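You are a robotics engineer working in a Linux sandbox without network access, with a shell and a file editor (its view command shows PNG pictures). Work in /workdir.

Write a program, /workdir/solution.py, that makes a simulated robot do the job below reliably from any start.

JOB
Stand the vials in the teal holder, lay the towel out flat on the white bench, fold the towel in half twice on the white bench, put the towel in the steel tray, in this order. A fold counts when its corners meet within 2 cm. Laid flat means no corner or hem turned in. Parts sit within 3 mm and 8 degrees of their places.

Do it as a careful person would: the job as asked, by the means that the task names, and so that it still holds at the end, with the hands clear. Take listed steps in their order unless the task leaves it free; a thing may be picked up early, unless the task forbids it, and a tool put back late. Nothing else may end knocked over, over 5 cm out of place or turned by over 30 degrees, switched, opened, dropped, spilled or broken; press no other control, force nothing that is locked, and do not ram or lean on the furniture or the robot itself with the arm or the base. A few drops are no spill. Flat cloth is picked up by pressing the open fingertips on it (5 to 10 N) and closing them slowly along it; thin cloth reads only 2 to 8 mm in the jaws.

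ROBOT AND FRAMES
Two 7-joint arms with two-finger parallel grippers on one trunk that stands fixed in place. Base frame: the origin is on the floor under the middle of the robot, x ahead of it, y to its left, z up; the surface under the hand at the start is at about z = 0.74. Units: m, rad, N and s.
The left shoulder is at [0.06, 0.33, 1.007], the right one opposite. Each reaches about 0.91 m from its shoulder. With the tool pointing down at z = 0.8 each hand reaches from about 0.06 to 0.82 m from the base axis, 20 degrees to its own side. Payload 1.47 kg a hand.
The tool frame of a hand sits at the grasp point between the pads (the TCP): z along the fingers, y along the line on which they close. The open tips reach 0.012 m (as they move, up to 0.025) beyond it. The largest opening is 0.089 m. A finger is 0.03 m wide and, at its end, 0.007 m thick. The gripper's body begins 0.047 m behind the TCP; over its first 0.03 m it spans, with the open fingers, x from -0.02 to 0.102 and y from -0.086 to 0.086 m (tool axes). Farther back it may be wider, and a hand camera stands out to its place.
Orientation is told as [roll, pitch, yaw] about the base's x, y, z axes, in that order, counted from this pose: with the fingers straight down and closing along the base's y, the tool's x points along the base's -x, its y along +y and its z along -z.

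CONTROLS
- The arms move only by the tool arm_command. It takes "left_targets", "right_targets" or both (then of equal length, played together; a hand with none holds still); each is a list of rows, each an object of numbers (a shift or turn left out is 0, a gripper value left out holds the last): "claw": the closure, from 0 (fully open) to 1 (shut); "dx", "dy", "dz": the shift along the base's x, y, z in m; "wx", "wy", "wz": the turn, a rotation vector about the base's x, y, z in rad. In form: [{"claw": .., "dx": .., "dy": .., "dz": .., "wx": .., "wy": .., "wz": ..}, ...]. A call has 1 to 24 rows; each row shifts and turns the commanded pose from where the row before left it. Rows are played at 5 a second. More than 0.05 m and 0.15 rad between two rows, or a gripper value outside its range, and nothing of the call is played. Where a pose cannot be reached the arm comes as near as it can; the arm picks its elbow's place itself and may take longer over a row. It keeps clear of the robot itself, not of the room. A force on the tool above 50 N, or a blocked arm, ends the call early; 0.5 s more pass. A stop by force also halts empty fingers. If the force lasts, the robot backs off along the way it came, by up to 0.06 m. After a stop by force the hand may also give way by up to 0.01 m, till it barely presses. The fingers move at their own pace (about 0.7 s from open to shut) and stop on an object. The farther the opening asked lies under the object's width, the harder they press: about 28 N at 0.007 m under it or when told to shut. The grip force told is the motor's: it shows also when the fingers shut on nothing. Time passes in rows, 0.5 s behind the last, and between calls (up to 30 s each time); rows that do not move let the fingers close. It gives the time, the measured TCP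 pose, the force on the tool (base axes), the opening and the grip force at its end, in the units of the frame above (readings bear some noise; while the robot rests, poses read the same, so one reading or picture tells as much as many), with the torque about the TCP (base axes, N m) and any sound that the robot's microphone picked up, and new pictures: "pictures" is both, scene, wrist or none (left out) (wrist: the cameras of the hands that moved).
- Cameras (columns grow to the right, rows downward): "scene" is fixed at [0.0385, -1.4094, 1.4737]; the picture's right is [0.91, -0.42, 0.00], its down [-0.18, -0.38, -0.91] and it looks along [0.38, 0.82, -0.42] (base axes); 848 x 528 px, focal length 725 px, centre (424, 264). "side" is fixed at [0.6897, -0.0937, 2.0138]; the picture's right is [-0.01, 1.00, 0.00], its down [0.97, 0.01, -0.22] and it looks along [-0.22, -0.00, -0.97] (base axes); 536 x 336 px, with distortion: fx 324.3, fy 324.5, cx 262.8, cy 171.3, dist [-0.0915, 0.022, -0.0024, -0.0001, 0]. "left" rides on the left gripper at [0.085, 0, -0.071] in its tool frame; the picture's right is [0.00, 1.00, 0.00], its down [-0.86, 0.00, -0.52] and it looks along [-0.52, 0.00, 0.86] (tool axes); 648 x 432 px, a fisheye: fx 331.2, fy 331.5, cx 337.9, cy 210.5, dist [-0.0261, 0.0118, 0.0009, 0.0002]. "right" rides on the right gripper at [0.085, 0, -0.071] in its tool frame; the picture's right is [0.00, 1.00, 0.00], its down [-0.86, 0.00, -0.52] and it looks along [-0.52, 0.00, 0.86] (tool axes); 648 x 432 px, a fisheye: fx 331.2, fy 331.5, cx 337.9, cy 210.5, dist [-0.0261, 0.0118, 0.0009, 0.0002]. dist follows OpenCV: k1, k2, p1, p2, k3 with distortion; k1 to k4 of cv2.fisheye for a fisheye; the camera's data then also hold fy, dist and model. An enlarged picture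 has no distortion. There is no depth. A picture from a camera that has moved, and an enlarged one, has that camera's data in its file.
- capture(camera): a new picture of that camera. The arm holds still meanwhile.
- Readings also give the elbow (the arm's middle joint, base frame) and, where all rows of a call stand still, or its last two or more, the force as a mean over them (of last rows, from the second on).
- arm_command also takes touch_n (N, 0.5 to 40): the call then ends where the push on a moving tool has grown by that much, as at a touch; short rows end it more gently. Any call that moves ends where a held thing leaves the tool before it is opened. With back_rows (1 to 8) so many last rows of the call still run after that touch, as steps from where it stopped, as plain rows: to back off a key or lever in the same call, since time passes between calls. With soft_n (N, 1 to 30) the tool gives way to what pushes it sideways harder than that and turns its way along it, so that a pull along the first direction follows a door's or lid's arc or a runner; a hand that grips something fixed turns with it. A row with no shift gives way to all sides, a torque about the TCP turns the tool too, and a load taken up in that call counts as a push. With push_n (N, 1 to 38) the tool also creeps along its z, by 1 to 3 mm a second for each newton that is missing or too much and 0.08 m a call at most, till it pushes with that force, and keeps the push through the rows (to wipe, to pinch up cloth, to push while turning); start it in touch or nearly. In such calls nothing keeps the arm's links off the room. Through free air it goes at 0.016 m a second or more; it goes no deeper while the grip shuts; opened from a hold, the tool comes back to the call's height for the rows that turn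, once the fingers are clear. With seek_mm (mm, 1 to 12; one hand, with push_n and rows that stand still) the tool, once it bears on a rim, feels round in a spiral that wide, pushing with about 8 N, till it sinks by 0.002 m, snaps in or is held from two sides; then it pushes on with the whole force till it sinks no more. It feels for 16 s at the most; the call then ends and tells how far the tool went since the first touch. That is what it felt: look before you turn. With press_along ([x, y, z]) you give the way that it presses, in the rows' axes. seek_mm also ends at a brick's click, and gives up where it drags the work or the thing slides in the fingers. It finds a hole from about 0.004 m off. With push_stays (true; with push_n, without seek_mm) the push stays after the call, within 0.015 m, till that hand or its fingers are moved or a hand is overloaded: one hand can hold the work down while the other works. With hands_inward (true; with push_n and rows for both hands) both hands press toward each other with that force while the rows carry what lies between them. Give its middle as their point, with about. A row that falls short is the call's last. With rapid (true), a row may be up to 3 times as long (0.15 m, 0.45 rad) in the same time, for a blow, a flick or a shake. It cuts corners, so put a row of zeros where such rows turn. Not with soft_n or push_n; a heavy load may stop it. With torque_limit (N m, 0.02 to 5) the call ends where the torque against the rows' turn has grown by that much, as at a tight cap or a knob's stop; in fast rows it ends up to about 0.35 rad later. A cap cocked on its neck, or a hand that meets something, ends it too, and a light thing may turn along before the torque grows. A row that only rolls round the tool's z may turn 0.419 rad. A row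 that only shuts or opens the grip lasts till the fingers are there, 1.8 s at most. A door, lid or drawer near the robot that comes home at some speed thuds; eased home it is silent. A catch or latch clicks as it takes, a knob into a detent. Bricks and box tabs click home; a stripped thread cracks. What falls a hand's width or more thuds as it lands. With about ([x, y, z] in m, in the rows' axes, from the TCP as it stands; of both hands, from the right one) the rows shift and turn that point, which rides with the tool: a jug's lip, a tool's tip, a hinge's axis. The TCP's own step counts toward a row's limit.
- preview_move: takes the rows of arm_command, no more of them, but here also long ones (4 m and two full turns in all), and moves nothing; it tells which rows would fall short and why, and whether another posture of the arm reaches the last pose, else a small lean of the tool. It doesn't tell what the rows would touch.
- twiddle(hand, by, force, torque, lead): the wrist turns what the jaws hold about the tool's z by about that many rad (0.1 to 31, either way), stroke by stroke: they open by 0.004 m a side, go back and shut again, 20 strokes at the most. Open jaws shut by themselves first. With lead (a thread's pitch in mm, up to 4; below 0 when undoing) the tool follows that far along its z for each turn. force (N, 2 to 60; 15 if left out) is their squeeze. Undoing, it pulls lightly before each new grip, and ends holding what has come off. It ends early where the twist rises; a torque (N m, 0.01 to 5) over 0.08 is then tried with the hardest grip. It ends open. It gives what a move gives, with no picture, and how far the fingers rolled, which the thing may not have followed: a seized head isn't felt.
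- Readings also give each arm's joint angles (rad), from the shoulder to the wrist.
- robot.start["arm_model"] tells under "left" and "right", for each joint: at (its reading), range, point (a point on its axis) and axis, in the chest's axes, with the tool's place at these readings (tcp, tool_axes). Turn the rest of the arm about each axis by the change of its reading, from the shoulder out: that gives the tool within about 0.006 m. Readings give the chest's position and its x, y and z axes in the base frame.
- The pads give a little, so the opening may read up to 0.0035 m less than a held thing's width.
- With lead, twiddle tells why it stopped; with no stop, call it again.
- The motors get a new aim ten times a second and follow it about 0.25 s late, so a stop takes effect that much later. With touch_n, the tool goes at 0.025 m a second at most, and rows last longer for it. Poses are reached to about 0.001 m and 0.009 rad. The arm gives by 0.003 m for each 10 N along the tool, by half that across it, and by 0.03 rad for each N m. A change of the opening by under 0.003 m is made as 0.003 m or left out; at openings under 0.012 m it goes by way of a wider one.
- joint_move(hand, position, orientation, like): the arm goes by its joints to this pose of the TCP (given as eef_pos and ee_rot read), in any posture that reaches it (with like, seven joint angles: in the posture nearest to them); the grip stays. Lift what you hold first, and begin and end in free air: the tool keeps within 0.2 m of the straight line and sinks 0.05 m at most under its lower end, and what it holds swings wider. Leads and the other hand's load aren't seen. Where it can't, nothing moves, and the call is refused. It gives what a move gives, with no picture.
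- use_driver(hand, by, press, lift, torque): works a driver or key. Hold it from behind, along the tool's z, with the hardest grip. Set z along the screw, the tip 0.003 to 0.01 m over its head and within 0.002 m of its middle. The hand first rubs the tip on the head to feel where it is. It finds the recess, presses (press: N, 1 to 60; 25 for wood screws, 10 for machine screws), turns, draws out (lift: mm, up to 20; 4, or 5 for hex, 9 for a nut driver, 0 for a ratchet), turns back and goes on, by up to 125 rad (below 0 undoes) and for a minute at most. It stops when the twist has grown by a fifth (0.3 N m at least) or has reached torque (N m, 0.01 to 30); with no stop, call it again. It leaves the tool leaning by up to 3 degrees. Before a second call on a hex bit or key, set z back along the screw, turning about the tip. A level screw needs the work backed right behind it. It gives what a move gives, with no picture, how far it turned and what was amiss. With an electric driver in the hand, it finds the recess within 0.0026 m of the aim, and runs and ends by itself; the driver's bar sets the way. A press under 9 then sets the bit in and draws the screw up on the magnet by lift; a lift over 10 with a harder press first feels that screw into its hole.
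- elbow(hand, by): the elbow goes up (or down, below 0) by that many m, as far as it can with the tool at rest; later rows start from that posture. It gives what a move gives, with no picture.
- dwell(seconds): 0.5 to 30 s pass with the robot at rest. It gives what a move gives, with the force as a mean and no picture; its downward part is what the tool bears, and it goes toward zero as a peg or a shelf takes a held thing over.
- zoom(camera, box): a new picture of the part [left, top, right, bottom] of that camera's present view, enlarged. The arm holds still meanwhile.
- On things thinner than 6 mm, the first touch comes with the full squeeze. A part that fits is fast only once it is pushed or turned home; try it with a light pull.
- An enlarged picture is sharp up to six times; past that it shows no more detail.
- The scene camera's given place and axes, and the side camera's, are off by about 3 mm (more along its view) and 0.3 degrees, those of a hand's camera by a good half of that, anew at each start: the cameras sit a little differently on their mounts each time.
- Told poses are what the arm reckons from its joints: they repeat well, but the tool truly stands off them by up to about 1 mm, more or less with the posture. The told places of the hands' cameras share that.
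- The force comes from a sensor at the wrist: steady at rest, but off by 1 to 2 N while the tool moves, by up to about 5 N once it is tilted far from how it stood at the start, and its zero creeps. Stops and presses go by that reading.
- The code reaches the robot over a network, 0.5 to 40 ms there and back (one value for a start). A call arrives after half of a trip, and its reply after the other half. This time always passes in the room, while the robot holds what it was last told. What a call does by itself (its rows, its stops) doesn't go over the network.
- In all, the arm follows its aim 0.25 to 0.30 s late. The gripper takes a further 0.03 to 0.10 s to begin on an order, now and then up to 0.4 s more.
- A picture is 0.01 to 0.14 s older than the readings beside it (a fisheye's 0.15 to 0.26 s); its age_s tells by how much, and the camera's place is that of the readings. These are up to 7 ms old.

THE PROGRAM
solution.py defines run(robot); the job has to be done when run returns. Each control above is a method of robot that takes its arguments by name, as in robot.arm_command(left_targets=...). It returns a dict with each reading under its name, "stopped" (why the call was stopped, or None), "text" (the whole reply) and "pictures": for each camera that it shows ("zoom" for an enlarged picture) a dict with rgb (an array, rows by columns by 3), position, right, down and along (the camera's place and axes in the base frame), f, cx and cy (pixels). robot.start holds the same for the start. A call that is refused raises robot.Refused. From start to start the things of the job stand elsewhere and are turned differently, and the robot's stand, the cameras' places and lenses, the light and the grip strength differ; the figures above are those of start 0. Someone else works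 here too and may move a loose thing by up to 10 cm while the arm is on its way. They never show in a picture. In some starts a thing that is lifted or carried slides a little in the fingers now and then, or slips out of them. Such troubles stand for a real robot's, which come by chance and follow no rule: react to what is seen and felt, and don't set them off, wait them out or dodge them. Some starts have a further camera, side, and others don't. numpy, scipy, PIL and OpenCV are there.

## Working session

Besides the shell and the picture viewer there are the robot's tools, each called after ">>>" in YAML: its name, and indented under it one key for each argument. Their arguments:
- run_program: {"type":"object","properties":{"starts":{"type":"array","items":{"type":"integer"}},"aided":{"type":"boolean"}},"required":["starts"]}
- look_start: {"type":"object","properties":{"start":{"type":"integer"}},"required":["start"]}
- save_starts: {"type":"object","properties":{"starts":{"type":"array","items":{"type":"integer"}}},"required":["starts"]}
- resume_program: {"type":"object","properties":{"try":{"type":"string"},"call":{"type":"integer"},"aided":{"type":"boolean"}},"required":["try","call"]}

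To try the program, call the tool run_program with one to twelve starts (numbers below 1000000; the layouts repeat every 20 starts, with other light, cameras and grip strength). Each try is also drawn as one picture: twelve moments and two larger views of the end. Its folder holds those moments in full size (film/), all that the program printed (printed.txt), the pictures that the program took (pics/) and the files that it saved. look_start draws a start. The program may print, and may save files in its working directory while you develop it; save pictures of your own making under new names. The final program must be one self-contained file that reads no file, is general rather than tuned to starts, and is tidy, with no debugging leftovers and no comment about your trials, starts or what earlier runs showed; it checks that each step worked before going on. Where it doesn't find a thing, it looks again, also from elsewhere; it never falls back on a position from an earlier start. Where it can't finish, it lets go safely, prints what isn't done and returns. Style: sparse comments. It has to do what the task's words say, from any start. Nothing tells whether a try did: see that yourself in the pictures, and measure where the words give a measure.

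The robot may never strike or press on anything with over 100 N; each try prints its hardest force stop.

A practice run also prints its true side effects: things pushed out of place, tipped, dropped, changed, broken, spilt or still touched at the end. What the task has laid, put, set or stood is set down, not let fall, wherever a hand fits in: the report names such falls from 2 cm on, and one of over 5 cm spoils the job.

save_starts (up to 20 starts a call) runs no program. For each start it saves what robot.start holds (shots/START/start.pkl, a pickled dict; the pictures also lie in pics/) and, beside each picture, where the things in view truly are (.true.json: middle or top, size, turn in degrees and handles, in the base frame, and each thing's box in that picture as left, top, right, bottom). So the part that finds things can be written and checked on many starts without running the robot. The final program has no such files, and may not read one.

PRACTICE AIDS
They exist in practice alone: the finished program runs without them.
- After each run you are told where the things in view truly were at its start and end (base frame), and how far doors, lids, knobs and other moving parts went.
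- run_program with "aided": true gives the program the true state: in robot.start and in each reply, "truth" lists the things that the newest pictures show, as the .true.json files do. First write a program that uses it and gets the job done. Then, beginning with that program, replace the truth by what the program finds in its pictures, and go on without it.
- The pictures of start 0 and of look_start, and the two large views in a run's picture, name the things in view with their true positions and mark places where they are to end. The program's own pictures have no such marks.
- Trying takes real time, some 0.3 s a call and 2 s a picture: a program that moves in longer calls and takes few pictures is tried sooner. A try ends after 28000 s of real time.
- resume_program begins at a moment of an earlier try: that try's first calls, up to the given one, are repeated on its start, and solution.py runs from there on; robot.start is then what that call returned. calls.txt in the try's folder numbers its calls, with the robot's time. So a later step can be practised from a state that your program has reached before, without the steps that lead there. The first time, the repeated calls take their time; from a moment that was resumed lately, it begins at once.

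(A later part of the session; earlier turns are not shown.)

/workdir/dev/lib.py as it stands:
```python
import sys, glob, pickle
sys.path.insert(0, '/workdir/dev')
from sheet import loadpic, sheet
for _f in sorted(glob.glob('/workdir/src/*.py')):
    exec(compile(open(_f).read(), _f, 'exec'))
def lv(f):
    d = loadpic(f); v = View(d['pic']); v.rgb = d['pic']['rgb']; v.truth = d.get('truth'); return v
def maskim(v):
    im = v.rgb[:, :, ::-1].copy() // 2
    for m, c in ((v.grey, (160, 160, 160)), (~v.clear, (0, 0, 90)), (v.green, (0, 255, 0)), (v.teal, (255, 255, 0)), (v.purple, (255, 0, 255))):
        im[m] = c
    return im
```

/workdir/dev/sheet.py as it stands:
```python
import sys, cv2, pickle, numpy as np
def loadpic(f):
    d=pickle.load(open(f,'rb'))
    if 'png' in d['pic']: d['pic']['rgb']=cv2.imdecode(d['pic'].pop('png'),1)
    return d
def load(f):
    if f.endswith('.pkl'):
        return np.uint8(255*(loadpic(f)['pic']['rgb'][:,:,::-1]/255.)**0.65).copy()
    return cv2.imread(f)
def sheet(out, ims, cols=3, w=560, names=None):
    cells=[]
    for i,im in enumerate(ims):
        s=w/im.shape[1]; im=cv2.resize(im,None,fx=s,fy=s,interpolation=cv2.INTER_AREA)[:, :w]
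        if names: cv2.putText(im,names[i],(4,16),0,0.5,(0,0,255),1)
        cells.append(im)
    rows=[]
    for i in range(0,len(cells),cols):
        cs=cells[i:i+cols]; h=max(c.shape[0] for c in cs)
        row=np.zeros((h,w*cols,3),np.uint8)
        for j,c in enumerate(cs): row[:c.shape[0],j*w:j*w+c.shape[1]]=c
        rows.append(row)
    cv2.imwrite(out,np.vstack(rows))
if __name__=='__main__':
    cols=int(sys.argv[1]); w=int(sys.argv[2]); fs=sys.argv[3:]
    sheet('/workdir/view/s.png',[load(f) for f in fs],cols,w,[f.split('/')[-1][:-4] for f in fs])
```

>>> run_program:
  starts: [760,761,762,763,764,766,771,779]
  aided: true

```text
start 760: the program ran to its end; ended at 344 s after 196 calls; force stops 0; side effects: none; picture: runs/113_start760/film.png
truly, at the start (base frame, m): spore vial middle [0.261, 0.24, 0.774], turned -90.0 degrees; spore vial middle [0.261, 0.195, 0.774], turned -90.0 degrees; spore vial middle [0.261, 0.15, 0.774], turned -90.0 degrees; towel middle [0.473, 0.19, 0.761], its own corners [[0.473, 0.168, 0.741], [0.423, 0.067, 0.75], [0.546, 0.221, 0.741], [0.496, 0.336, 0.741]], 24% lying open; white bench top [0.543, -0.105, 0.74], turned -90.0 degrees; tray top [0.427, -0.415, 0.744], turned -90.0 degrees; steel tray middle [0.409, -0.415, 0.76], turned -90.0 degrees
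truly, at the end (base frame, m): spore vial middle [0.284, -0.372, 0.774], turned -90.0 degrees; spore vial middle [0.283, -0.417, 0.774], turned -104.0 degrees; spore vial middle [0.283, -0.461, 0.774], turned -90.0 degrees; towel middle [0.42, -0.412, 0.747], its own corners [[0.333, -0.326, 0.75], [0.333, -0.333, 0.755], [0.332, -0.331, 0.745], [0.333, -0.326, 0.747]], 25% lying open; white bench top [0.543, -0.105, 0.74], turned -90.0 degrees; tray top [0.426, -0.416, 0.744], turned -90.0 degrees; steel tray middle [0.408, -0.416, 0.76], turned -90.0 degrees

start 761: the program ran to its end; ended at 318 s after 180 calls; force stops 0; side effects: none; picture: runs/113_start761/film.png
truly, at the start (base frame, m): spore vial middle [0.261, 0.34, 0.774], turned -90.0 degrees; spore vial middle [0.261, 0.295, 0.774], turned -90.0 degrees; spore vial middle [0.261, 0.25, 0.774], turned -90.0 degrees; towel middle [0.473, 0.29, 0.761], its own corners [[0.473, 0.268, 0.741], [0.423, 0.167, 0.75], [0.546, 0.321, 0.741], [0.496, 0.436, 0.741]], 24% lying open; white bench top [0.543, -0.005, 0.74], turned -90.0 degrees; tray top [0.427, -0.315, 0.744], turned -90.0 degrees; steel tray middle [0.409, -0.315, 0.76], turned -90.0 degrees
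truly, at the end (base frame, m): spore vial middle [0.282, -0.27, 0.774], turned -90.0 degrees; spore vial middle [0.282, -0.315, 0.774], turned -90.0 degrees; spore vial middle [0.282, -0.36, 0.774], turned -90.0 degrees; towel middle [0.574, 0.009, 0.744], its own corners [[0.657, 0.105, 0.75], [0.634, 0.097, 0.751], [0.657, 0.079, 0.743], [0.634, 0.099, 0.741]], 28% lying open; white bench top [0.543, -0.005, 0.74], turned -90.0 degrees; tray top [0.425, -0.315, 0.744], turned -90.0 degrees

start 762: the program ran to its end; ended at 384 s after 217 calls; force stops 0; side effects: none; picture: runs/113_start762/film.png
truly, at the start (base frame, m): spore vial middle [0.261, 0.34, 0.774], turned -90.0 degrees; spore vial middle [0.261, 0.295, 0.774], turned -90.0 degrees; spore vial middle [0.261, 0.25, 0.774], turned -90.0 degrees; towel middle [0.473, 0.29, 0.761], its own corners [[0.473, 0.268, 0.741], [0.423, 0.167, 0.75], [0.546, 0.321, 0.741], [0.496, 0.436, 0.741]], 24% lying open; white bench top [0.543, -0.005, 0.74], turned -90.0 degrees; tray top [0.427, -0.315, 0.744], turned -90.0 degrees; steel tray middle [0.409, -0.315, 0.76], turned -90.0 degrees
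truly, at the end (base frame, m): spore vial middle [0.285, -0.27, 0.774], turned -90.0 degrees; spore vial middle [0.284, -0.316, 0.774], turned -89.0 degrees; spore vial middle [0.284, -0.36, 0.774], turned -90.0 degrees; towel middle [0.427, -0.27, 0.75], its own corners [[0.335, -0.195, 0.759], [0.336, -0.199, 0.759], [0.334, -0.196, 0.752], [0.333, -0.194, 0.755]], 24% lying open; white bench top [0.543, -0.005, 0.74], turned -90.0 degrees; tray top [0.427, -0.315, 0.744], turned -90.0 degrees; steel tray middle [0.409, -0.315, 0.76], turned -90.0 degrees

start 763: the program ran to its end; ended at 433 s after 246 calls; force stops 0; side effects: none; picture: runs/113_start763/film.png
truly, at the start (base frame, m): spore vial middle [0.261, 0.34, 0.774], turned -90.0 degrees; spore vial middle [0.261, 0.295, 0.774], turned -90.0 degrees; spore vial middle [0.261, 0.25, 0.774], turned -90.0 degrees; towel middle [0.473, 0.29, 0.761], its own corners [[0.473, 0.268, 0.741], [0.423, 0.167, 0.75], [0.546, 0.321, 0.741], [0.496, 0.436, 0.741]], 24% lying open; white bench top [0.543, -0.005, 0.74], turned -90.0 degrees; tray top [0.427, -0.315, 0.744], turned -90.0 degrees; steel tray middle [0.409, -0.315, 0.76], turned -90.0 degrees
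truly, at the end (base frame, m): spore vial middle [0.284, -0.361, 0.774], turned -88.0 degrees; spore vial middle [0.284, -0.316, 0.774], turned -90.0 degrees; spore vial middle [0.284, -0.271, 0.774], turned -90.0 degrees; towel middle [0.427, -0.304, 0.747], its own corners [[0.339, -0.222, 0.752], [0.335, -0.229, 0.754], [0.337, -0.225, 0.745], [0.336, -0.222, 0.747]], 26% lying open; white bench top [0.543, -0.005, 0.74], turned -90.0 degrees; tray top [0.427, -0.316, 0.744], turned -90.0 degrees; steel tray middle [0.409, -0.316, 0.76], turned -90.0 degrees

start 764: the program ran to its end; ended at 236 s after 140 calls; force stops 0; side effects: none; picture: runs/113_start764/film.png
truly, at the start (base frame, m): spore vial middle [0.361, 0.24, 0.774], turned -90.0 degrees; spore vial middle [0.361, 0.195, 0.774], turned -90.0 degrees; spore vial middle [0.361, 0.15, 0.774], turned -90.0 degrees; towel middle [0.573, 0.19, 0.761], its own corners [[0.573, 0.168, 0.741], [0.523, 0.067, 0.75], [0.646, 0.221, 0.741], [0.596, 0.336, 0.741]], 24% lying open; white bench top [0.643, -0.105, 0.74], turned -90.0 degrees; tray top [0.527, -0.415, 0.744], turned -90.0 degrees; steel tray middle [0.509, -0.415, 0.76], turned -90.0 degrees
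truly, at the end (base frame, m): spore vial middle [0.381, -0.373, 0.774], turned -90.0 degrees; spore vial middle [0.381, -0.417, 0.774], turned -90.0 degrees; spore vial middle [0.381, -0.462, 0.774], turned -87.0 degrees; towel middle [0.54, 0.029, 0.744], its own corners [[0.653, 0.243, 0.741], [0.744, -0.098, 0.741], [0.413, -0.173, 0.741], [0.44, 0.176, 0.741]], 83% lying open; white bench top [0.643, -0.105, 0.74], turned -90.0 degrees; tray top [0.524, -0.416, 0.744], turned -90.0 degrees

start 766: the program ran to its end; ended at 423 s after 240 calls; force stops 0; side effects: none; picture: runs/113_start766/film.png
truly, at the start (base frame, m): spore vial middle [0.311, 0.24, 0.774], turned -90.0 degrees; spore vial middle [0.311, 0.195, 0.774], turned -90.0 degrees; spore vial middle [0.311, 0.15, 0.774], turned -90.0 degrees; towel middle [0.523, 0.19, 0.761], its own corners [[0.523, 0.168, 0.741], [0.473, 0.067, 0.75], [0.596, 0.221, 0.741], [0.546, 0.336, 0.741]], 24% lying open; white bench top [0.593, -0.105, 0.74], turned -90.0 degrees; tray top [0.477, -0.415, 0.744], turned -90.0 degrees; steel tray middle [0.459, -0.415, 0.76], turned -90.0 degrees
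truly, at the end (base frame, m): spore vial middle [0.334, -0.416, 0.774], turned -90.0 degrees; spore vial middle [0.334, -0.46, 0.774], turned -90.0 degrees; spore vial middle [0.334, -0.371, 0.774], turned -90.0 degrees; towel middle [0.473, -0.41, 0.747], its own corners [[0.383, -0.323, 0.749], [0.385, -0.329, 0.753], [0.391, -0.328, 0.745], [0.39, -0.323, 0.747]], 27% lying open; white bench top [0.593, -0.105, 0.74], turned -90.0 degrees; tray top [0.477, -0.415, 0.744], turned -90.0 degrees; steel tray middle [0.459, -0.415, 0.76], turned -90.0 degrees

start 771: the program ran to its end; ended at 398 s after 233 calls; force stops 0; side effects: none; picture: runs/113_start771/film.png
truly, at the start (base frame, m): spore vial middle [0.411, 0.29, 0.774], turned -90.0 degrees; spore vial middle [0.411, 0.245, 0.774], turned -90.0 degrees; spore vial middle [0.411, 0.2, 0.774], turned -90.0 degrees; towel middle [0.623, 0.24, 0.761], its own corners [[0.623, 0.218, 0.741], [0.573, 0.117, 0.75], [0.696, 0.271, 0.741], [0.646, 0.386, 0.741]], 24% lying open; white bench top [0.693, -0.055, 0.74], turned -90.0 degrees; tray top [0.577, -0.365, 0.744], turned -90.0 degrees; steel tray middle [0.559, -0.365, 0.76], turned -90.0 degrees
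truly, at the end (base frame, m): spore vial middle [0.433, -0.41, 0.774], turned -89.0 degrees; spore vial middle [0.434, -0.321, 0.774], turned -89.0 degrees; spore vial middle [0.434, -0.366, 0.774], turned -89.0 degrees; towel middle [0.571, -0.367, 0.747], its own corners [[0.48, -0.287, 0.753], [0.479, -0.293, 0.756], [0.478, -0.29, 0.745], [0.475, -0.289, 0.746]], 26% lying open; white bench top [0.693, -0.055, 0.74], turned -90.0 degrees; tray top [0.577, -0.365, 0.744], turned -90.0 degrees; steel tray middle [0.559, -0.365, 0.76], turned -90.0 degrees

start 779: the program ran to its end; ended at 328 s after 181 calls; force stops 0; side effects: none; picture: runs/113_start779/film.png
truly, at the start (base frame, m): spore vial middle [0.311, 0.39, 0.774], turned -90.0 degrees; spore vial middle [0.311, 0.345, 0.774], turned -90.0 degrees; spore vial middle [0.311, 0.3, 0.774], turned -90.0 degrees; towel middle [0.523, 0.34, 0.761], its own corners [[0.523, 0.318, 0.741], [0.473, 0.217, 0.75], [0.596, 0.371, 0.741], [0.546, 0.486, 0.741]], 24% lying open; white bench top [0.593, 0.045, 0.74], turned -90.0 degrees; tray top [0.477, -0.265, 0.744], turned -90.0 degrees; steel tray middle [0.459, -0.265, 0.76], turned -90.0 degrees
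truly, at the end (base frame, m): spore vial middle [0.333, -0.311, 0.774], turned -79.0 degrees; spore vial middle [0.333, -0.266, 0.774], turned -116.0 degrees; spore vial middle [0.332, -0.221, 0.774], turned -112.0 degrees; towel middle [0.551, -0.007, 0.75], its own corners [[0.632, 0.06, 0.75], [0.633, 0.066, 0.751], [0.417, 0.079, 0.745], [0.412, 0.077, 0.76]], 30% lying open; white bench top [0.593, 0.045, 0.74], turned -90.0 degrees; tray top [0.476, -0.265, 0.744], turned -90.0 degrees; steel tray middle [0.458, -0.265, 0.76], turned -90.0 degrees
```

```bash
cd /workdir && cp old/solution112.py solution.py && for s in 760 761 762 763 764 766 771 779; do echo "=== $s"; grep -E "SHIFT|== |FAILED|DONE|holder seen|TRUE|real|# strip |# middle" runs/113_start$s/log.txt | sed -E 's/\[\[.*\]\] d/ d/' | cut -c1-230; done
```

```text
=== 760
  # SHIFT holder [-0.0238 -0.0559]
  #   TRUE n58 open 0.24 top 0.813  d [90, 113, 125, 170, 197, 279]
  # == spread
  #   TRUE n78 open 0.47 top 0.777  d [63, 191, 239, 314, 353, 402]
  #   TRUE n99 open 0.97 top 0.751  d [342, 351, 353, 353, 494, 496]
  # == fold_once
  # SHIFT flat [-0.013   0.0529]
  # strip place [0.49 0.01] [1. 0.]
  # middle [None, None] None
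  # middle [0.017499999999999995, -0.0245] None
  #   TRUE n109 open 0.97 top 0.751  d [342, 351, 353, 353, 494, 496]
  # middle [-0.011500000000000003, -0.0010000000000000009] 0.001999999999999995
  # middle [0.0049999999999999975, -0.014500000000000002] 0.0029999999999999957
  # strip [array([0.3085, 0.0995]), array([0.6665, 0.0995]), array([ 0.666, -0.08 ])]
  #   TRUE n129 open 0.51 top 0.754  d [4, 9, 354, 355, 357, 358]
  # == fold_again
  #   TRUE n141 open 0.31 top 0.880  d [4, 6, 224, 226, 226, 228]
  #   TRUE n143 open 0.26 top 0.827  d [4, 5, 94, 95, 95, 96]
  #   TRUE n153 open 0.27 top 0.755  d [3, 5, 7, 11, 11, 11]
  # strip [None, None, None]
  # == stow
  # SHIFT pack [-0.026  -0.0771]
  #   TRUE n159 open 0.27 top 0.755  d [3, 5, 7, 11, 11, 11]
  # SHIFT tray [ 0.0002 -0.0473]
  # holder seen (array([ 0.2793, -0.4093]), array([0.0247, 0.9997])) (array([ 0.2856, -0.466 ]), array([0., 1.]))
  # holder seen (array([ 0.2807, -0.4119]), array([0., 1.])) (array([ 0.2793, -0.4093]), array([0.0247, 0.9997]))
  #   TRUE n196 open 0.25 top 0.756  d [3, 5, 7, 9, 10, 11]
  # DONE
  # real 1626.3579490184784
=== 761
  # SHIFT holder [-0.0407 -0.0589]
  #   TRUE n57 open 0.24 top 0.813  d [90, 113, 125, 170, 197, 279]
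  # == spread
  # SHIFT heap [0.0255 0.0221]
  #   TRUE n67 open 0.24 top 0.813  d [90, 113, 125, 170, 197, 279]
  #   TRUE n87 open 0.47 top 0.782  d [103, 219, 249, 259, 335, 405]
  #   TRUE n109 open 0.86 top 0.773  d [230, 343, 344, 346, 445, 445]
  #   TRUE n136 open 0.99 top 0.751  d [334, 347, 351, 353, 480, 499]
  # == fold_once
  # strip place [0.49 0.01] [1. 0.]
  # middle [0.003999999999999997, -0.0175] 0.0014999999999999944
  # middle [-0.010000000000000002, 0.0014999999999999944] -0.0030000000000000027
  # strip [array([0.2945, 0.094 ]), array([0.6555, 0.105 ]), array([ 0.6615, -0.0825])]
  #   TRUE n156 open 0.53 top 0.756  d [20, 32, 342, 350, 351, 360]
  # == fold_again
  #   TRUE n168 open 0.34 top 0.874  d [24, 25, 209, 217, 223, 231]
  #   TRUE n170 open 0.28 top 0.822  d [22, 25, 80, 89, 90, 99]
  #   TRUE n180 open 0.28 top 0.759  d [10, 24, 25, 27, 30, 31]
  # strip [None, None, None]
  # FAILED the towel did not come to lie as it should
  # real 1420.091203212738
=== 762
  # SHIFT holder [ 0.0408 -0.0644]
  #   TRUE n59 open 0.24 top 0.813  d [90, 113, 125, 170, 197, 279]
  # == spread
  #   TRUE n79 open 0.43 top 0.782  d [47, 223, 257, 315, 343, 428]
  #   TRUE n101 open 0.97 top 0.753  d [337, 345, 349, 350, 486, 491]
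  #   TRUE n121 open 0.99 top 0.751  d [342, 346, 351, 356, 491, 495]
  # == fold_once
  # SHIFT flat [ 0.0463 -0.0383]
  # strip place [0.49 0.01] [1. 0.]
  # middle [None, None] None
  # middle [None, None] None
  #   TRUE n131 open 0.99 top 0.751  d [342, 346, 351, 356, 491, 495]
  # middle [-0.012500000000000004, -0.010500000000000002] 0.0024999999999999953
  # middle [-0.0030000000000000027, -0.0040000000000000036] -0.004500000000000004
  # strip [array([0.3075, 0.0935]), array([0.6665, 0.0985]), array([ 0.6665, -0.0775])]
  #   TRUE n151 open 0.50 top 0.755  d [4, 7, 349, 352, 355, 358]
  # == fold_again
  #   TRUE n163 open 0.31 top 0.876  d [2, 3, 222, 223, 223, 224]
  #   TRUE n165 open 0.26 top 0.824  d [3, 3, 93, 93, 93, 93]
  #   TRUE n175 open 0.26 top 0.755  d [3, 4, 6, 7, 9, 9]
  # strip [None, None, None]
  # == stow
  # SHIFT pack [-0.0542  0.0607]
  #   TRUE n181 open 0.26 top 0.755  d [3, 4, 6, 7, 9, 9]
  # SHIFT tray [0.0078 0.0549]
  # holder seen None (array([ 0.2901, -0.2602]), array([0., 1.]))
  # holder seen None (array([ 0.2901, -0.2602]), array([0., 1.]))
  #   TRUE n217 open 0.24 top 0.784  d [4, 4, 5, 7, 7, 8]
  # FAILED the towel did not come to lie as it should
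  # real 1694.1279020309448
=== 763
  # SHIFT holder [-0.0107  0.0925]
  #   TRUE n90 open 0.24 top 0.813  d [90, 113, 125, 170, 197, 279]
  # == spread
  # SHIFT heap [-0.0434  0.0064]
  #   TRUE n100 open 0.24 top 0.813  d [90, 113, 125, 170, 197, 279]
  #   TRUE n120 open 0.46 top 0.779  d [60, 217, 262, 304, 342, 406]
  #   TRUE n142 open 0.97 top 0.755  d [343, 347, 354, 354, 494, 495]
  #   TRUE n161 open 0.97 top 0.752  d [341, 347, 354, 358, 494, 496]
  # == fold_once
  # strip place [0.49 0.01] [1. 0.]
  # middle [-0.006500000000000002, -0.009000000000000001] 0.0024999999999999953
  # middle [-0.006500000000000002, -0.009000000000000001] 0.0029999999999999957
  # strip [array([0.307, 0.098]), array([0.667, 0.099]), array([ 0.666, -0.079])]
  #   TRUE n180 open 0.51 top 0.755  d [5, 9, 352, 354, 357, 359]
  # == fold_again
  #   TRUE n192 open 0.31 top 0.879  d [5, 8, 222, 224, 225, 227]
  #   TRUE n194 open 0.26 top 0.827  d [4, 7, 91, 93, 94, 95]
  #   TRUE n204 open 0.27 top 0.755  d [5, 5, 7, 10, 11, 13]
  # strip [None, None, None]
  # == stow
  # SHIFT pack [-0.0105 -0.0724]
  #   TRUE n210 open 0.27 top 0.755  d [5, 5, 7, 10, 11, 13]
  # SHIFT tray [0.0011 0.0932]
  # holder seen (array([ 0.2821, -0.3088]), array([-0.0127,  0.9999])) (array([ 0.2874, -0.224 ]), array([0., 1.]))
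  # holder seen (array([ 0.2833, -0.3146]), array([0., 1.])) (array([ 0.2821, -0.3088]), array([-0.0127,  0.9999]))
  #   TRUE n246 open 0.26 top 0.757  d [4, 6, 8, 8, 10, 10]
  # DONE
  # real 1677.7121303081512
=== 764
  # SHIFT holder [-0.0073 -0.034 ]
  #   TRUE n56 open 0.24 top 0.813  d [90, 113, 125, 170, 197, 279]
  # == spread
  #   TRUE n76 open 0.30 top 0.779  d [65, 165, 225, 283, 328, 421]
  #   TRUE n95 open 0.77 top 0.775  d [195, 334, 343, 346, 419, 435]
  #   TRUE n99 open 0.77 top 0.775  d [195, 334, 343, 346, 419, 435]
  #   TRUE n118 open 0.82 top 0.770  d [223, 340, 350, 351, 411, 478]
  #   TRUE n122 open 0.82 top 0.770  d [223, 340, 350, 351, 411, 478]
  #   TRUE n140 open 0.83 top 0.775  d [223, 339, 350, 353, 409, 480]
  # FAILED the towel did not come to lie as it should
  # real 1126.7453701496124
=== 766
  # SHIFT holder [0.0276 0.0673]
  #   TRUE n83 open 0.24 top 0.813  d [90, 113, 125, 170, 197, 279]
  # == spread
  #   TRUE n103 open 0.45 top 0.777  d [48, 173, 206, 317, 349, 391]
  #   TRUE n126 open 0.97 top 0.753  d [345, 345, 352, 354, 493, 494]
  #   TRUE n145 open 1.00 top 0.757  d [337, 349, 356, 358, 492, 498]
  # == fold_once
  # SHIFT flat [-0.074  -0.0283]
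  # strip place [0.49  0.004] [1. 0.]
  # middle [None, None] 0.027999999999999997
  # middle [None, None] -0.022000000000000002
  #   TRUE n155 open 1.00 top 0.757  d [337, 349, 356, 358, 492, 498]
  # middle [-0.008000000000000004, -0.005500000000000001] 0.0005000000000000004
  # middle [-0.0030000000000000027, -0.011500000000000003] 0.005999999999999998
  # strip [array([0.308 , 0.0945]), array([0.668 , 0.0955]), array([ 0.6675, -0.084 ])]
  #   TRUE n174 open 0.51 top 0.754  d [4, 5, 355, 357, 359, 361]
  # == fold_again
  #   TRUE n186 open 0.31 top 0.881  d [3, 6, 228, 228, 229, 229]
  #   TRUE n188 open 0.26 top 0.829  d [3, 6, 97, 97, 97, 98]
  #   TRUE n198 open 0.27 top 0.755  d [4, 8, 9, 11, 15, 16]
  # strip [None, None, None]
  # == stow
  # SHIFT pack [-0.0619  0.0692]
  #   TRUE n204 open 0.27 top 0.755  d [4, 8, 9, 11, 15, 16]
  # SHIFT tray [ 0.0233 -0.0426]
  # holder seen None (array([ 0.3595, -0.4539]), array([-0.,  1.]))
  # holder seen (array([ 0.3351, -0.4084]), array([0., 1.])) (array([ 0.3595, -0.4539]), array([-0.,  1.]))
  #   TRUE n240 open 0.27 top 0.758  d [5, 7, 7, 10, 10, 10]
  # DONE
  # real 1761.6854319572449
=== 771
  # SHIFT holder [0.012 0.057]
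  #   TRUE n84 open 0.24 top 0.813  d [90, 113, 125, 170, 197, 279]
  # == spread
  #   TRUE n104 open 0.48 top 0.780  d [71, 195, 222, 295, 353, 417]
  #   TRUE n126 open 0.99 top 0.752  d [346, 346, 356, 357, 496, 497]
  # == fold_once
  # SHIFT flat [ 0.0289 -0.0199]
  # strip place [0.55 0.01] [0.9999 0.0122]
  # middle [0.0215, None] 0.022
  # middle [-0.028000000000000004, None] -0.021000000000000005
  #   TRUE n136 open 0.99 top 0.752  d [346, 346, 356, 357, 496, 497]
  # middle [-0.008500000000000004, -0.0005000000000000004] 0.0010000000000000009
  # middle [0.003999999999999997, -0.008500000000000004] -0.0005000000000000004
  # strip [array([0.3664, 0.0993]), array([0.7274, 0.1022]), array([ 0.7281, -0.0763])]
  #   TRUE n156 open 0.50 top 0.754  d [3, 4, 356, 357, 357, 358]
  # == fold_again
  #   TRUE n168 open 0.31 top 0.880  d [4, 7, 225, 226, 228, 228]
  #   TRUE n170 open 0.26 top 0.828  d [4, 7, 95, 96, 99, 99]
  #   TRUE n180 open 0.26 top 0.756  d [6, 9, 11, 11, 13, 14]
  # strip [None, None, None]
  # == stow
  # SHIFT pack [0.028  0.0291]
  #   TRUE n198 open 0.26 top 0.755  d [6, 9, 10, 11, 13, 14]
  # SHIFT tray [-0.0332 -0.0114]
  # holder seen None (array([ 0.4034, -0.38  ]), array([0., 1.]))
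  # holder seen (array([ 0.434 , -0.3609]), array([0., 1.])) (array([ 0.4034, -0.38  ]), array([0., 1.]))
  #   TRUE n233 open 0.26 top 0.757  d [3, 7, 9, 9, 11, 11]
  # DONE
  # real 1712.5235497951508
=== 779
  # SHIFT holder [0.0513 0.0692]
  #   TRUE n77 open 0.24 top 0.813  d [90, 113, 125, 170, 197, 279]
  # == spread
  # SHIFT heap [0.0069 0.0766]
  #   TRUE n87 open 0.24 top 0.813  d [90, 113, 125, 170, 197, 279]
  #   TRUE n109 open 0.43 top 0.777  d [83, 170, 175, 266, 347, 369]
  #   TRUE n132 open 0.97 top 0.753  d [342, 344, 355, 357, 492, 497]
  # == fold_once
  # strip place [0.49  0.058] [0.9998 0.0213]
  # middle [-0.011500000000000003, 0.0005000000000000004] 0.0005000000000000004
  # middle [0.004499999999999997, -0.016500000000000004] 0.0010000000000000009
  # strip [array([0.3036, 0.147 ]), array([0.6645, 0.1537]), array([ 0.6668, -0.0257])]
  #   TRUE n151 open 0.51 top 0.753  d [3, 6, 353, 355, 359, 361]
  # == fold_again
  #   TRUE n163 open 0.31 top 0.877  d [3, 5, 222, 223, 226, 226]
  #   TRUE n181 open 0.30 top 0.778  d [6, 16, 216, 216, 221, 221]
  # strip [array([0.4033, 0.077 ]), None, None]
  # FAILED the towel did not come to lie as it should
  # real 1364.055582523346
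```

```bash
cd /workdir && sed -n 15,50p dev/story.py; python3 dev/story.py runs/113_start761 runs/113_start762 runs/113_start764 runs/113_start779
```

```text
def looks(d):
    fs = sorted(glob.glob(d + '/p*_left.pkl')); out = []
    for f in fs:
        n = int(re.search(r'p(\d+)_left', f).group(1)); g = '%s/p%03d_right.pkl' % (d, n + 1)
        if os.path.exists(g) and pickle.load(open(f, 'rb'))['pic']['position'][2] > 1.1: out.append((n, f, g))
    return out
if __name__ == '__main__':
    skip = int(os.environ.get('SKIP', 1)); cols = int(os.environ.get('COLS', 8)); ims = []; names = []
    for d in sys.argv[1:]:
        L = looks(d)[skip:][:int(os.environ.get('MAX', 99))]
        for n, f, g in L:
            vs = [lv(f), lv(g)]; c = find_towel(vs)
            ims.append(plan_image(vs, c.box.centre if c else (0.5, 0), (0.24, 0.28), 0.56 / (1920 // cols))); names.append(d.split('start')[-1] + ':%d' % (n + 1))
        while len(ims) % cols and not os.environ.get('PACK'): ims.append(np.zeros((9, 90, 3), np.uint8)); names.append('')
    sheet('/workdir/view/s.png', ims, cols, 1920 // cols, names)
```

View /workdir/view/s.png

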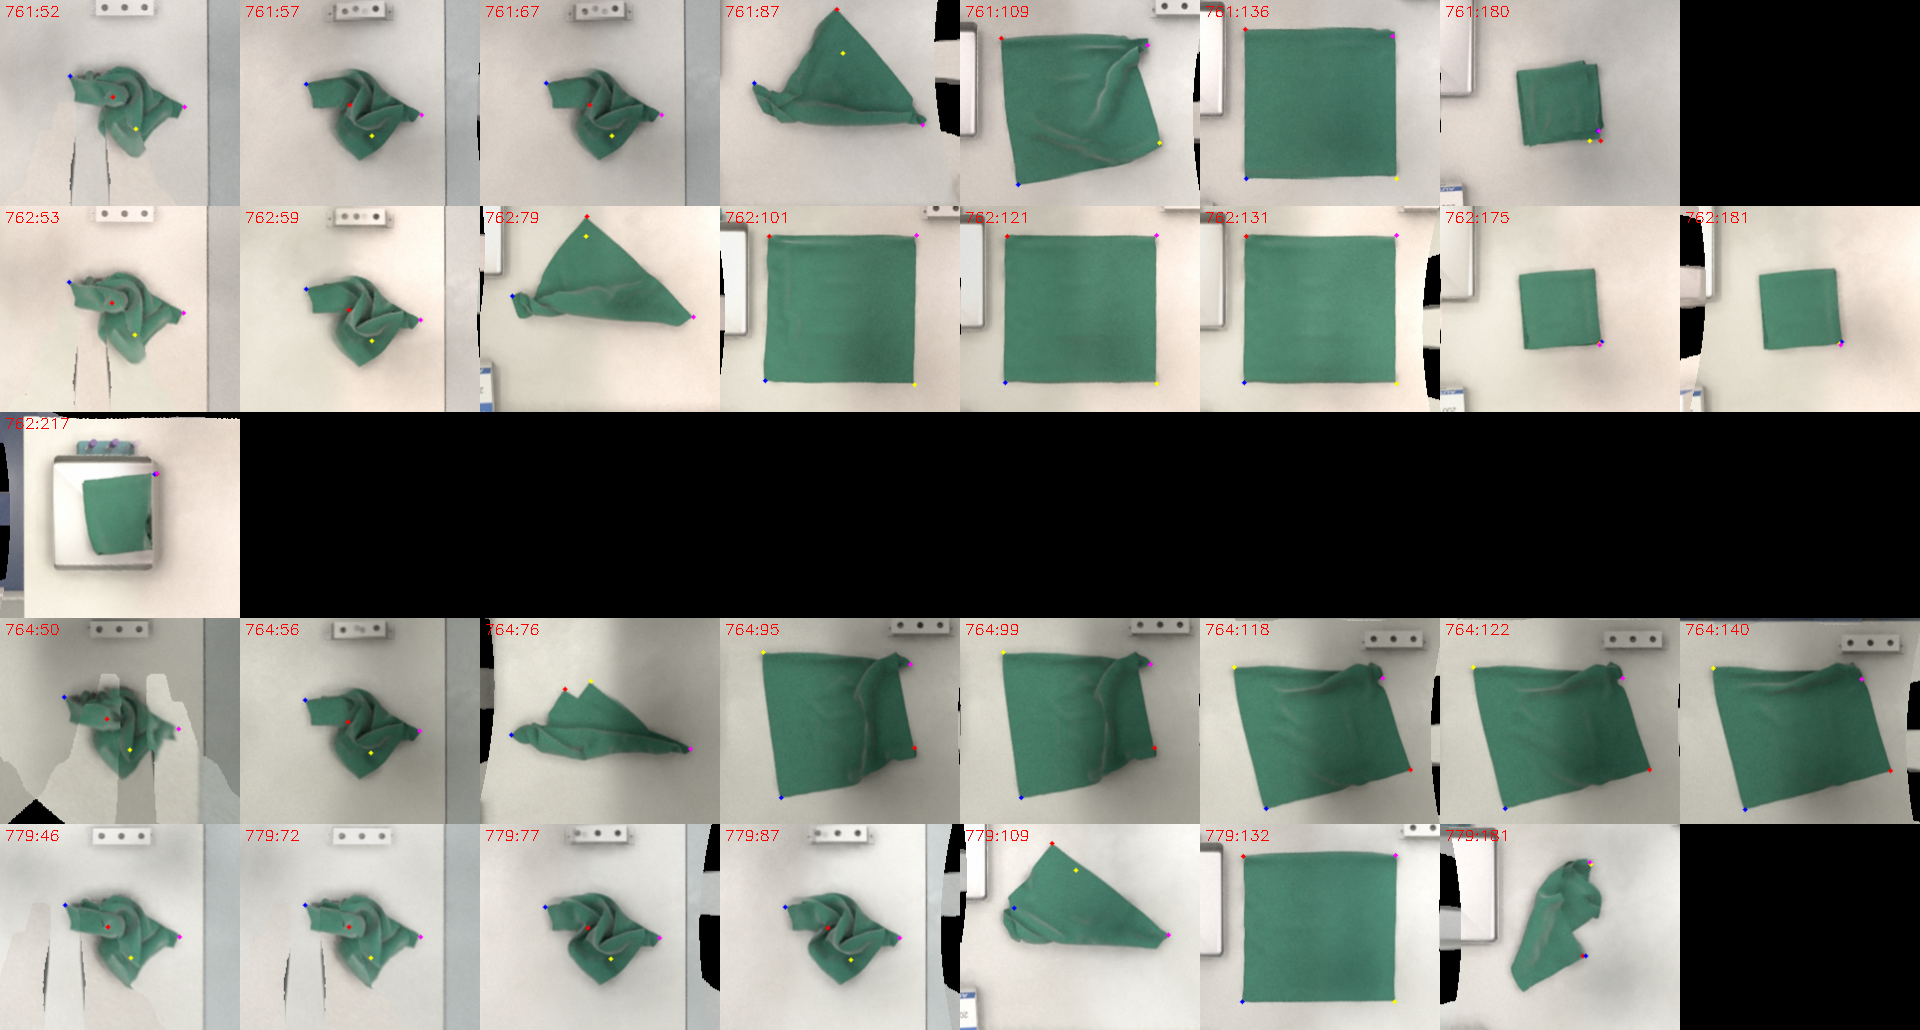

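```bash
cd /workdir && fs=""; for s in 760 762 766 771; do for n in $(grep -B1 "holder seen" runs/113_start$s/log.txt | grep capture | cut -d' ' -f1); do fs="$fs runs/113_start$s/p${n}_left.pkl"; done; done; echo $fs; python3 dev/sheet.py 4 480 $fs; awk '/TRUE n95/,/TRUE n122/' runs/113_start764/log.txt | cut -c1-420 | grep -E "#|!!" | head -40; echo ======; awk '/TRUE n163/,/^168 /' runs/113_start779/log.txt | cut -c1-420
```

```text
runs/113_start760/p186_left.pkl runs/113_start760/p191_left.pkl runs/113_start762/p207_left.pkl runs/113_start762/p211_left.pkl runs/113_start766/p230_left.pkl runs/113_start766/p235_left.pkl runs/113_start771/p224_left.pkl runs/113_start771/p228_left.pkl
  #   TRUE n95 open 0.77 top 0.775 [[0.641, 0.182, 0.741], [0.758, -0.131, 0.741], [0.417, -0.172, 0.741], [0.447, 0.173, 0.752]] d [195, 334, 343, 346, 419, 435]
  # corners [([0.444, 0.173], 1.14), ([0.661, 0.187], 1.65), ([0.421, -0.173], 1.68), ([0.755, -0.133], 1.8), ([0.419, 0.141], 2.24)]
  # spot [0.594 0.   ] pair {'left': array([0.6606, 0.1872]), 'right': array([ 0.7549, -0.1332])} True
  # NOTE hem
96 arm_command 3s t=165.8 L n10 [0.6527,0.1684,0.9046] r[-0.02,0.01,-1.29] F[0.0,-0.4,0.2] w0.0360 g0 j7 2.08 R n10 [0.7289,-0.1329,0.9246] r[0.02,-0.35,1.83] F[-0.2,0.2,0.1] w0.0352 g0 j7 1.49  !! right hand out of reach,approached as far as the arm can: row 7 (row 7: the arm is stretched; short by 0.02 m and 0.035 rad)
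  # cloth share 0.762 whole 1 ragged 0.054 sides [0.342 0.366 0.309 0.241] missing [0.002 0.012 0.018 0.004] quad [[0.432, 0.161], [0.414, -0.181], [0.777, -0.133], [0.674, 0.159]]
  #   TRUE n99 open 0.77 top 0.775 [[0.641, 0.182, 0.741], [0.758, -0.131, 0.741], [0.417, -0.172, 0.741], [0.447, 0.173, 0.752]] d [195, 334, 343, 346, 419, 435]
  # corners [([0.439, 0.173], 1.12), ([0.661, 0.185], 1.65), ([0.421, -0.171], 1.67), ([0.757, -0.133], 1.81), ([0.419, 0.141], 2.3)]
  # spot [0.594 0.   ] pair {'left': array([0.4394, 0.1732]), 'right': array([ 0.4211, -0.1709])} True
  # NOTE hem
  # take left [0.4394 0.1732] [0.4388 0.1731] 4.95 [0. 0.]
  # take right [ 0.4211 -0.1709] [ 0.4186 -0.1708] -4.77 [ 0.02   -0.0011]
  # widths [0.0041, 0.0024]
  # apart 0.31462544692797656 [ 0.2 -1.9 -0.2] [ 0.2  1.8 -0.2] 0.0041 0.0024
114 arm_command 7s t=191.6 L n3 [0.433,0.1583,0.7744] r[-0.01,0.01,-1.31] F[0.3,-2.4,0.0] w0.0036 g28 j7 2.26 R n3 [0.4337,-0.1598,0.7739] r[0.0,-0.01,1.55] F[0.1,1.9,-0.2] w0.0024 g27 j7 1.93 {'touch_n': 2.5} !! stopped in row 3 (right hand): the force on the tool changed by as much as was asked; the commanded pose now lies on the row's line,as far along as the tool got
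  # apart 0.3170638231971572 [ 0.3 -2.4  0. ] [ 0.1  1.9 -0.2] 0.0036 0.0024
  # cloth share 0.812 whole 1 ragged 0.048 sides [0.332 0.346 0.373 0.262] missing [0.01  0.012 0.005 0.014] quad [[0.423, 0.142], [0.418, -0.19], [0.755, -0.109], [0.661, 0.251]]
  #   TRUE n118 open 0.82 top 0.770 [[0.66, 0.235, 0.741], [0.752, -0.104, 0.741], [0.42, -0.178, 0.741], [0.446, 0.171, 0.741]] d [223, 340, 350, 351, 411, 478]
  # corners [([0.66, 0.237], 1.61), ([0.421, -0.177], 1.67), ([0.751, -0.107], 1.75), ([0.423, 0.167], 1.89), ([0.413, 0.104], 2.57)]
  # spot [0.594 0.   ] pair {'left': array([0.6603, 0.2369]), 'right': array([ 0.7509, -0.1066])} True
  # NOTE hem
119 arm_command 3s t=199.1 L n10 [0.651,0.22,0.9041] r[-0.02,0.0,-1.31] F[0.0,-0.1,-0.2] w0.0355 g0 j7 1.97 R n10 [0.7259,-0.1074,0.9214] r[0.03,-0.35,1.81] F[0.2,0.4,-0.2] w0.0360 g0 j7 1.53  !! right hand out of reach,approached as far as the arm can: row 7 (row 7: the arm is stretched; short by 0.018 m and 0.035 rad)
  # cloth share 0.809 whole 1 ragged 0.047 sides [0.333 0.345 0.373 0.26 ] missing [0.011 0.013 0.006 0.014] quad [[0.423, 0.143], [0.418, -0.19], [0.754, -0.11], [0.66, 0.251]]
  #   TRUE n122 open 0.82 top 0.770 [[0.66, 0.235, 0.741], [0.752, -0.104, 0.741], [0.42, -0.178, 0.741], [0.446, 0.171, 0.741]] d [223, 340, 350, 351, 411, 478]
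======
  #   TRUE n163 open 0.31 top 0.877 [[0.476, 0.145, 0.877], [0.474, 0.147, 0.875], [0.652, 0.149, 0.741], [0.657, 0.151, 0.742]] d [3, 5, 222, 223, 226, 226]
164 arm_command 10s t=290.5 L n11 [0.5248,0.1389,0.8735] r[0.27,0.0,1.59] F[0.3,-2.2,-0.6] w0.0024 g28 j7 1.71 R n11 [0.543,-0.0261,0.8647] r[0.43,-0.58,0.87] F[0.4,3.3,-1.2] w0.0024 g28 j7 1.71  !! left hand out of reach,approached as far as the arm can: row 4 (row 4: joint 6 at its end (1 is at the shoulder); short by 0.012 m and 0.052 rad)
165 arm_command 6s t=291.4 L n8 [0.5268,0.1383,0.8732] r[0.27,0.0,1.59] F[1.3,-3.5,-0.9] w0.0024 g28 j7 1.80 R n8 [0.5558,-0.0258,0.8602] r[0.5,-0.52,0.76] F[-0.5,4.3,-1.3] w0.0024 g28 j7 1.83  !! left hand out of reach,approached as far as the arm can: row 1 (row 1: joint 6 at its end (1 is at the shoulder); short by 0.014 m and 0.035 rad)
166 arm_command 6s t=292.1 L n6 [0.528,0.1383,0.8721] r[0.28,0.01,1.59] F[1.9,-4.2,-1.5] w0.0024 g28 j7 1.81 R n6 [0.5696,-0.0237,0.8523] r[0.56,-0.45,0.63] F[-1.0,5.0,-0.8] w0.0024 g28 j7 1.96  !! left hand out of reach,approached as far as the arm can: row 1 (row 1: joint 6 at its end (1 is at the shoulder); short by 0.019 m and 0.035 rad)
167 arm_command 16s t=293.9 L n1 [0.5284,0.1384,0.8725] r[0.27,0.01,1.59] F[0.3,0.7,-0.1] w0.0394 g0 j7 1.81 
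168 arm_command 15s t=296.5 L n14 [0.4167,0.4945,1.0687] r[0.08,0.13,1.19] F[0.2,0.8,-0.1] w0.0156 g0 j7 0.46  !! left hand out of reach,approached as far as the arm can: row 10 (row 10: joint 1,6 at its end (1 is at the shoulder); short by 0.02 m and 0.017 rad)
```

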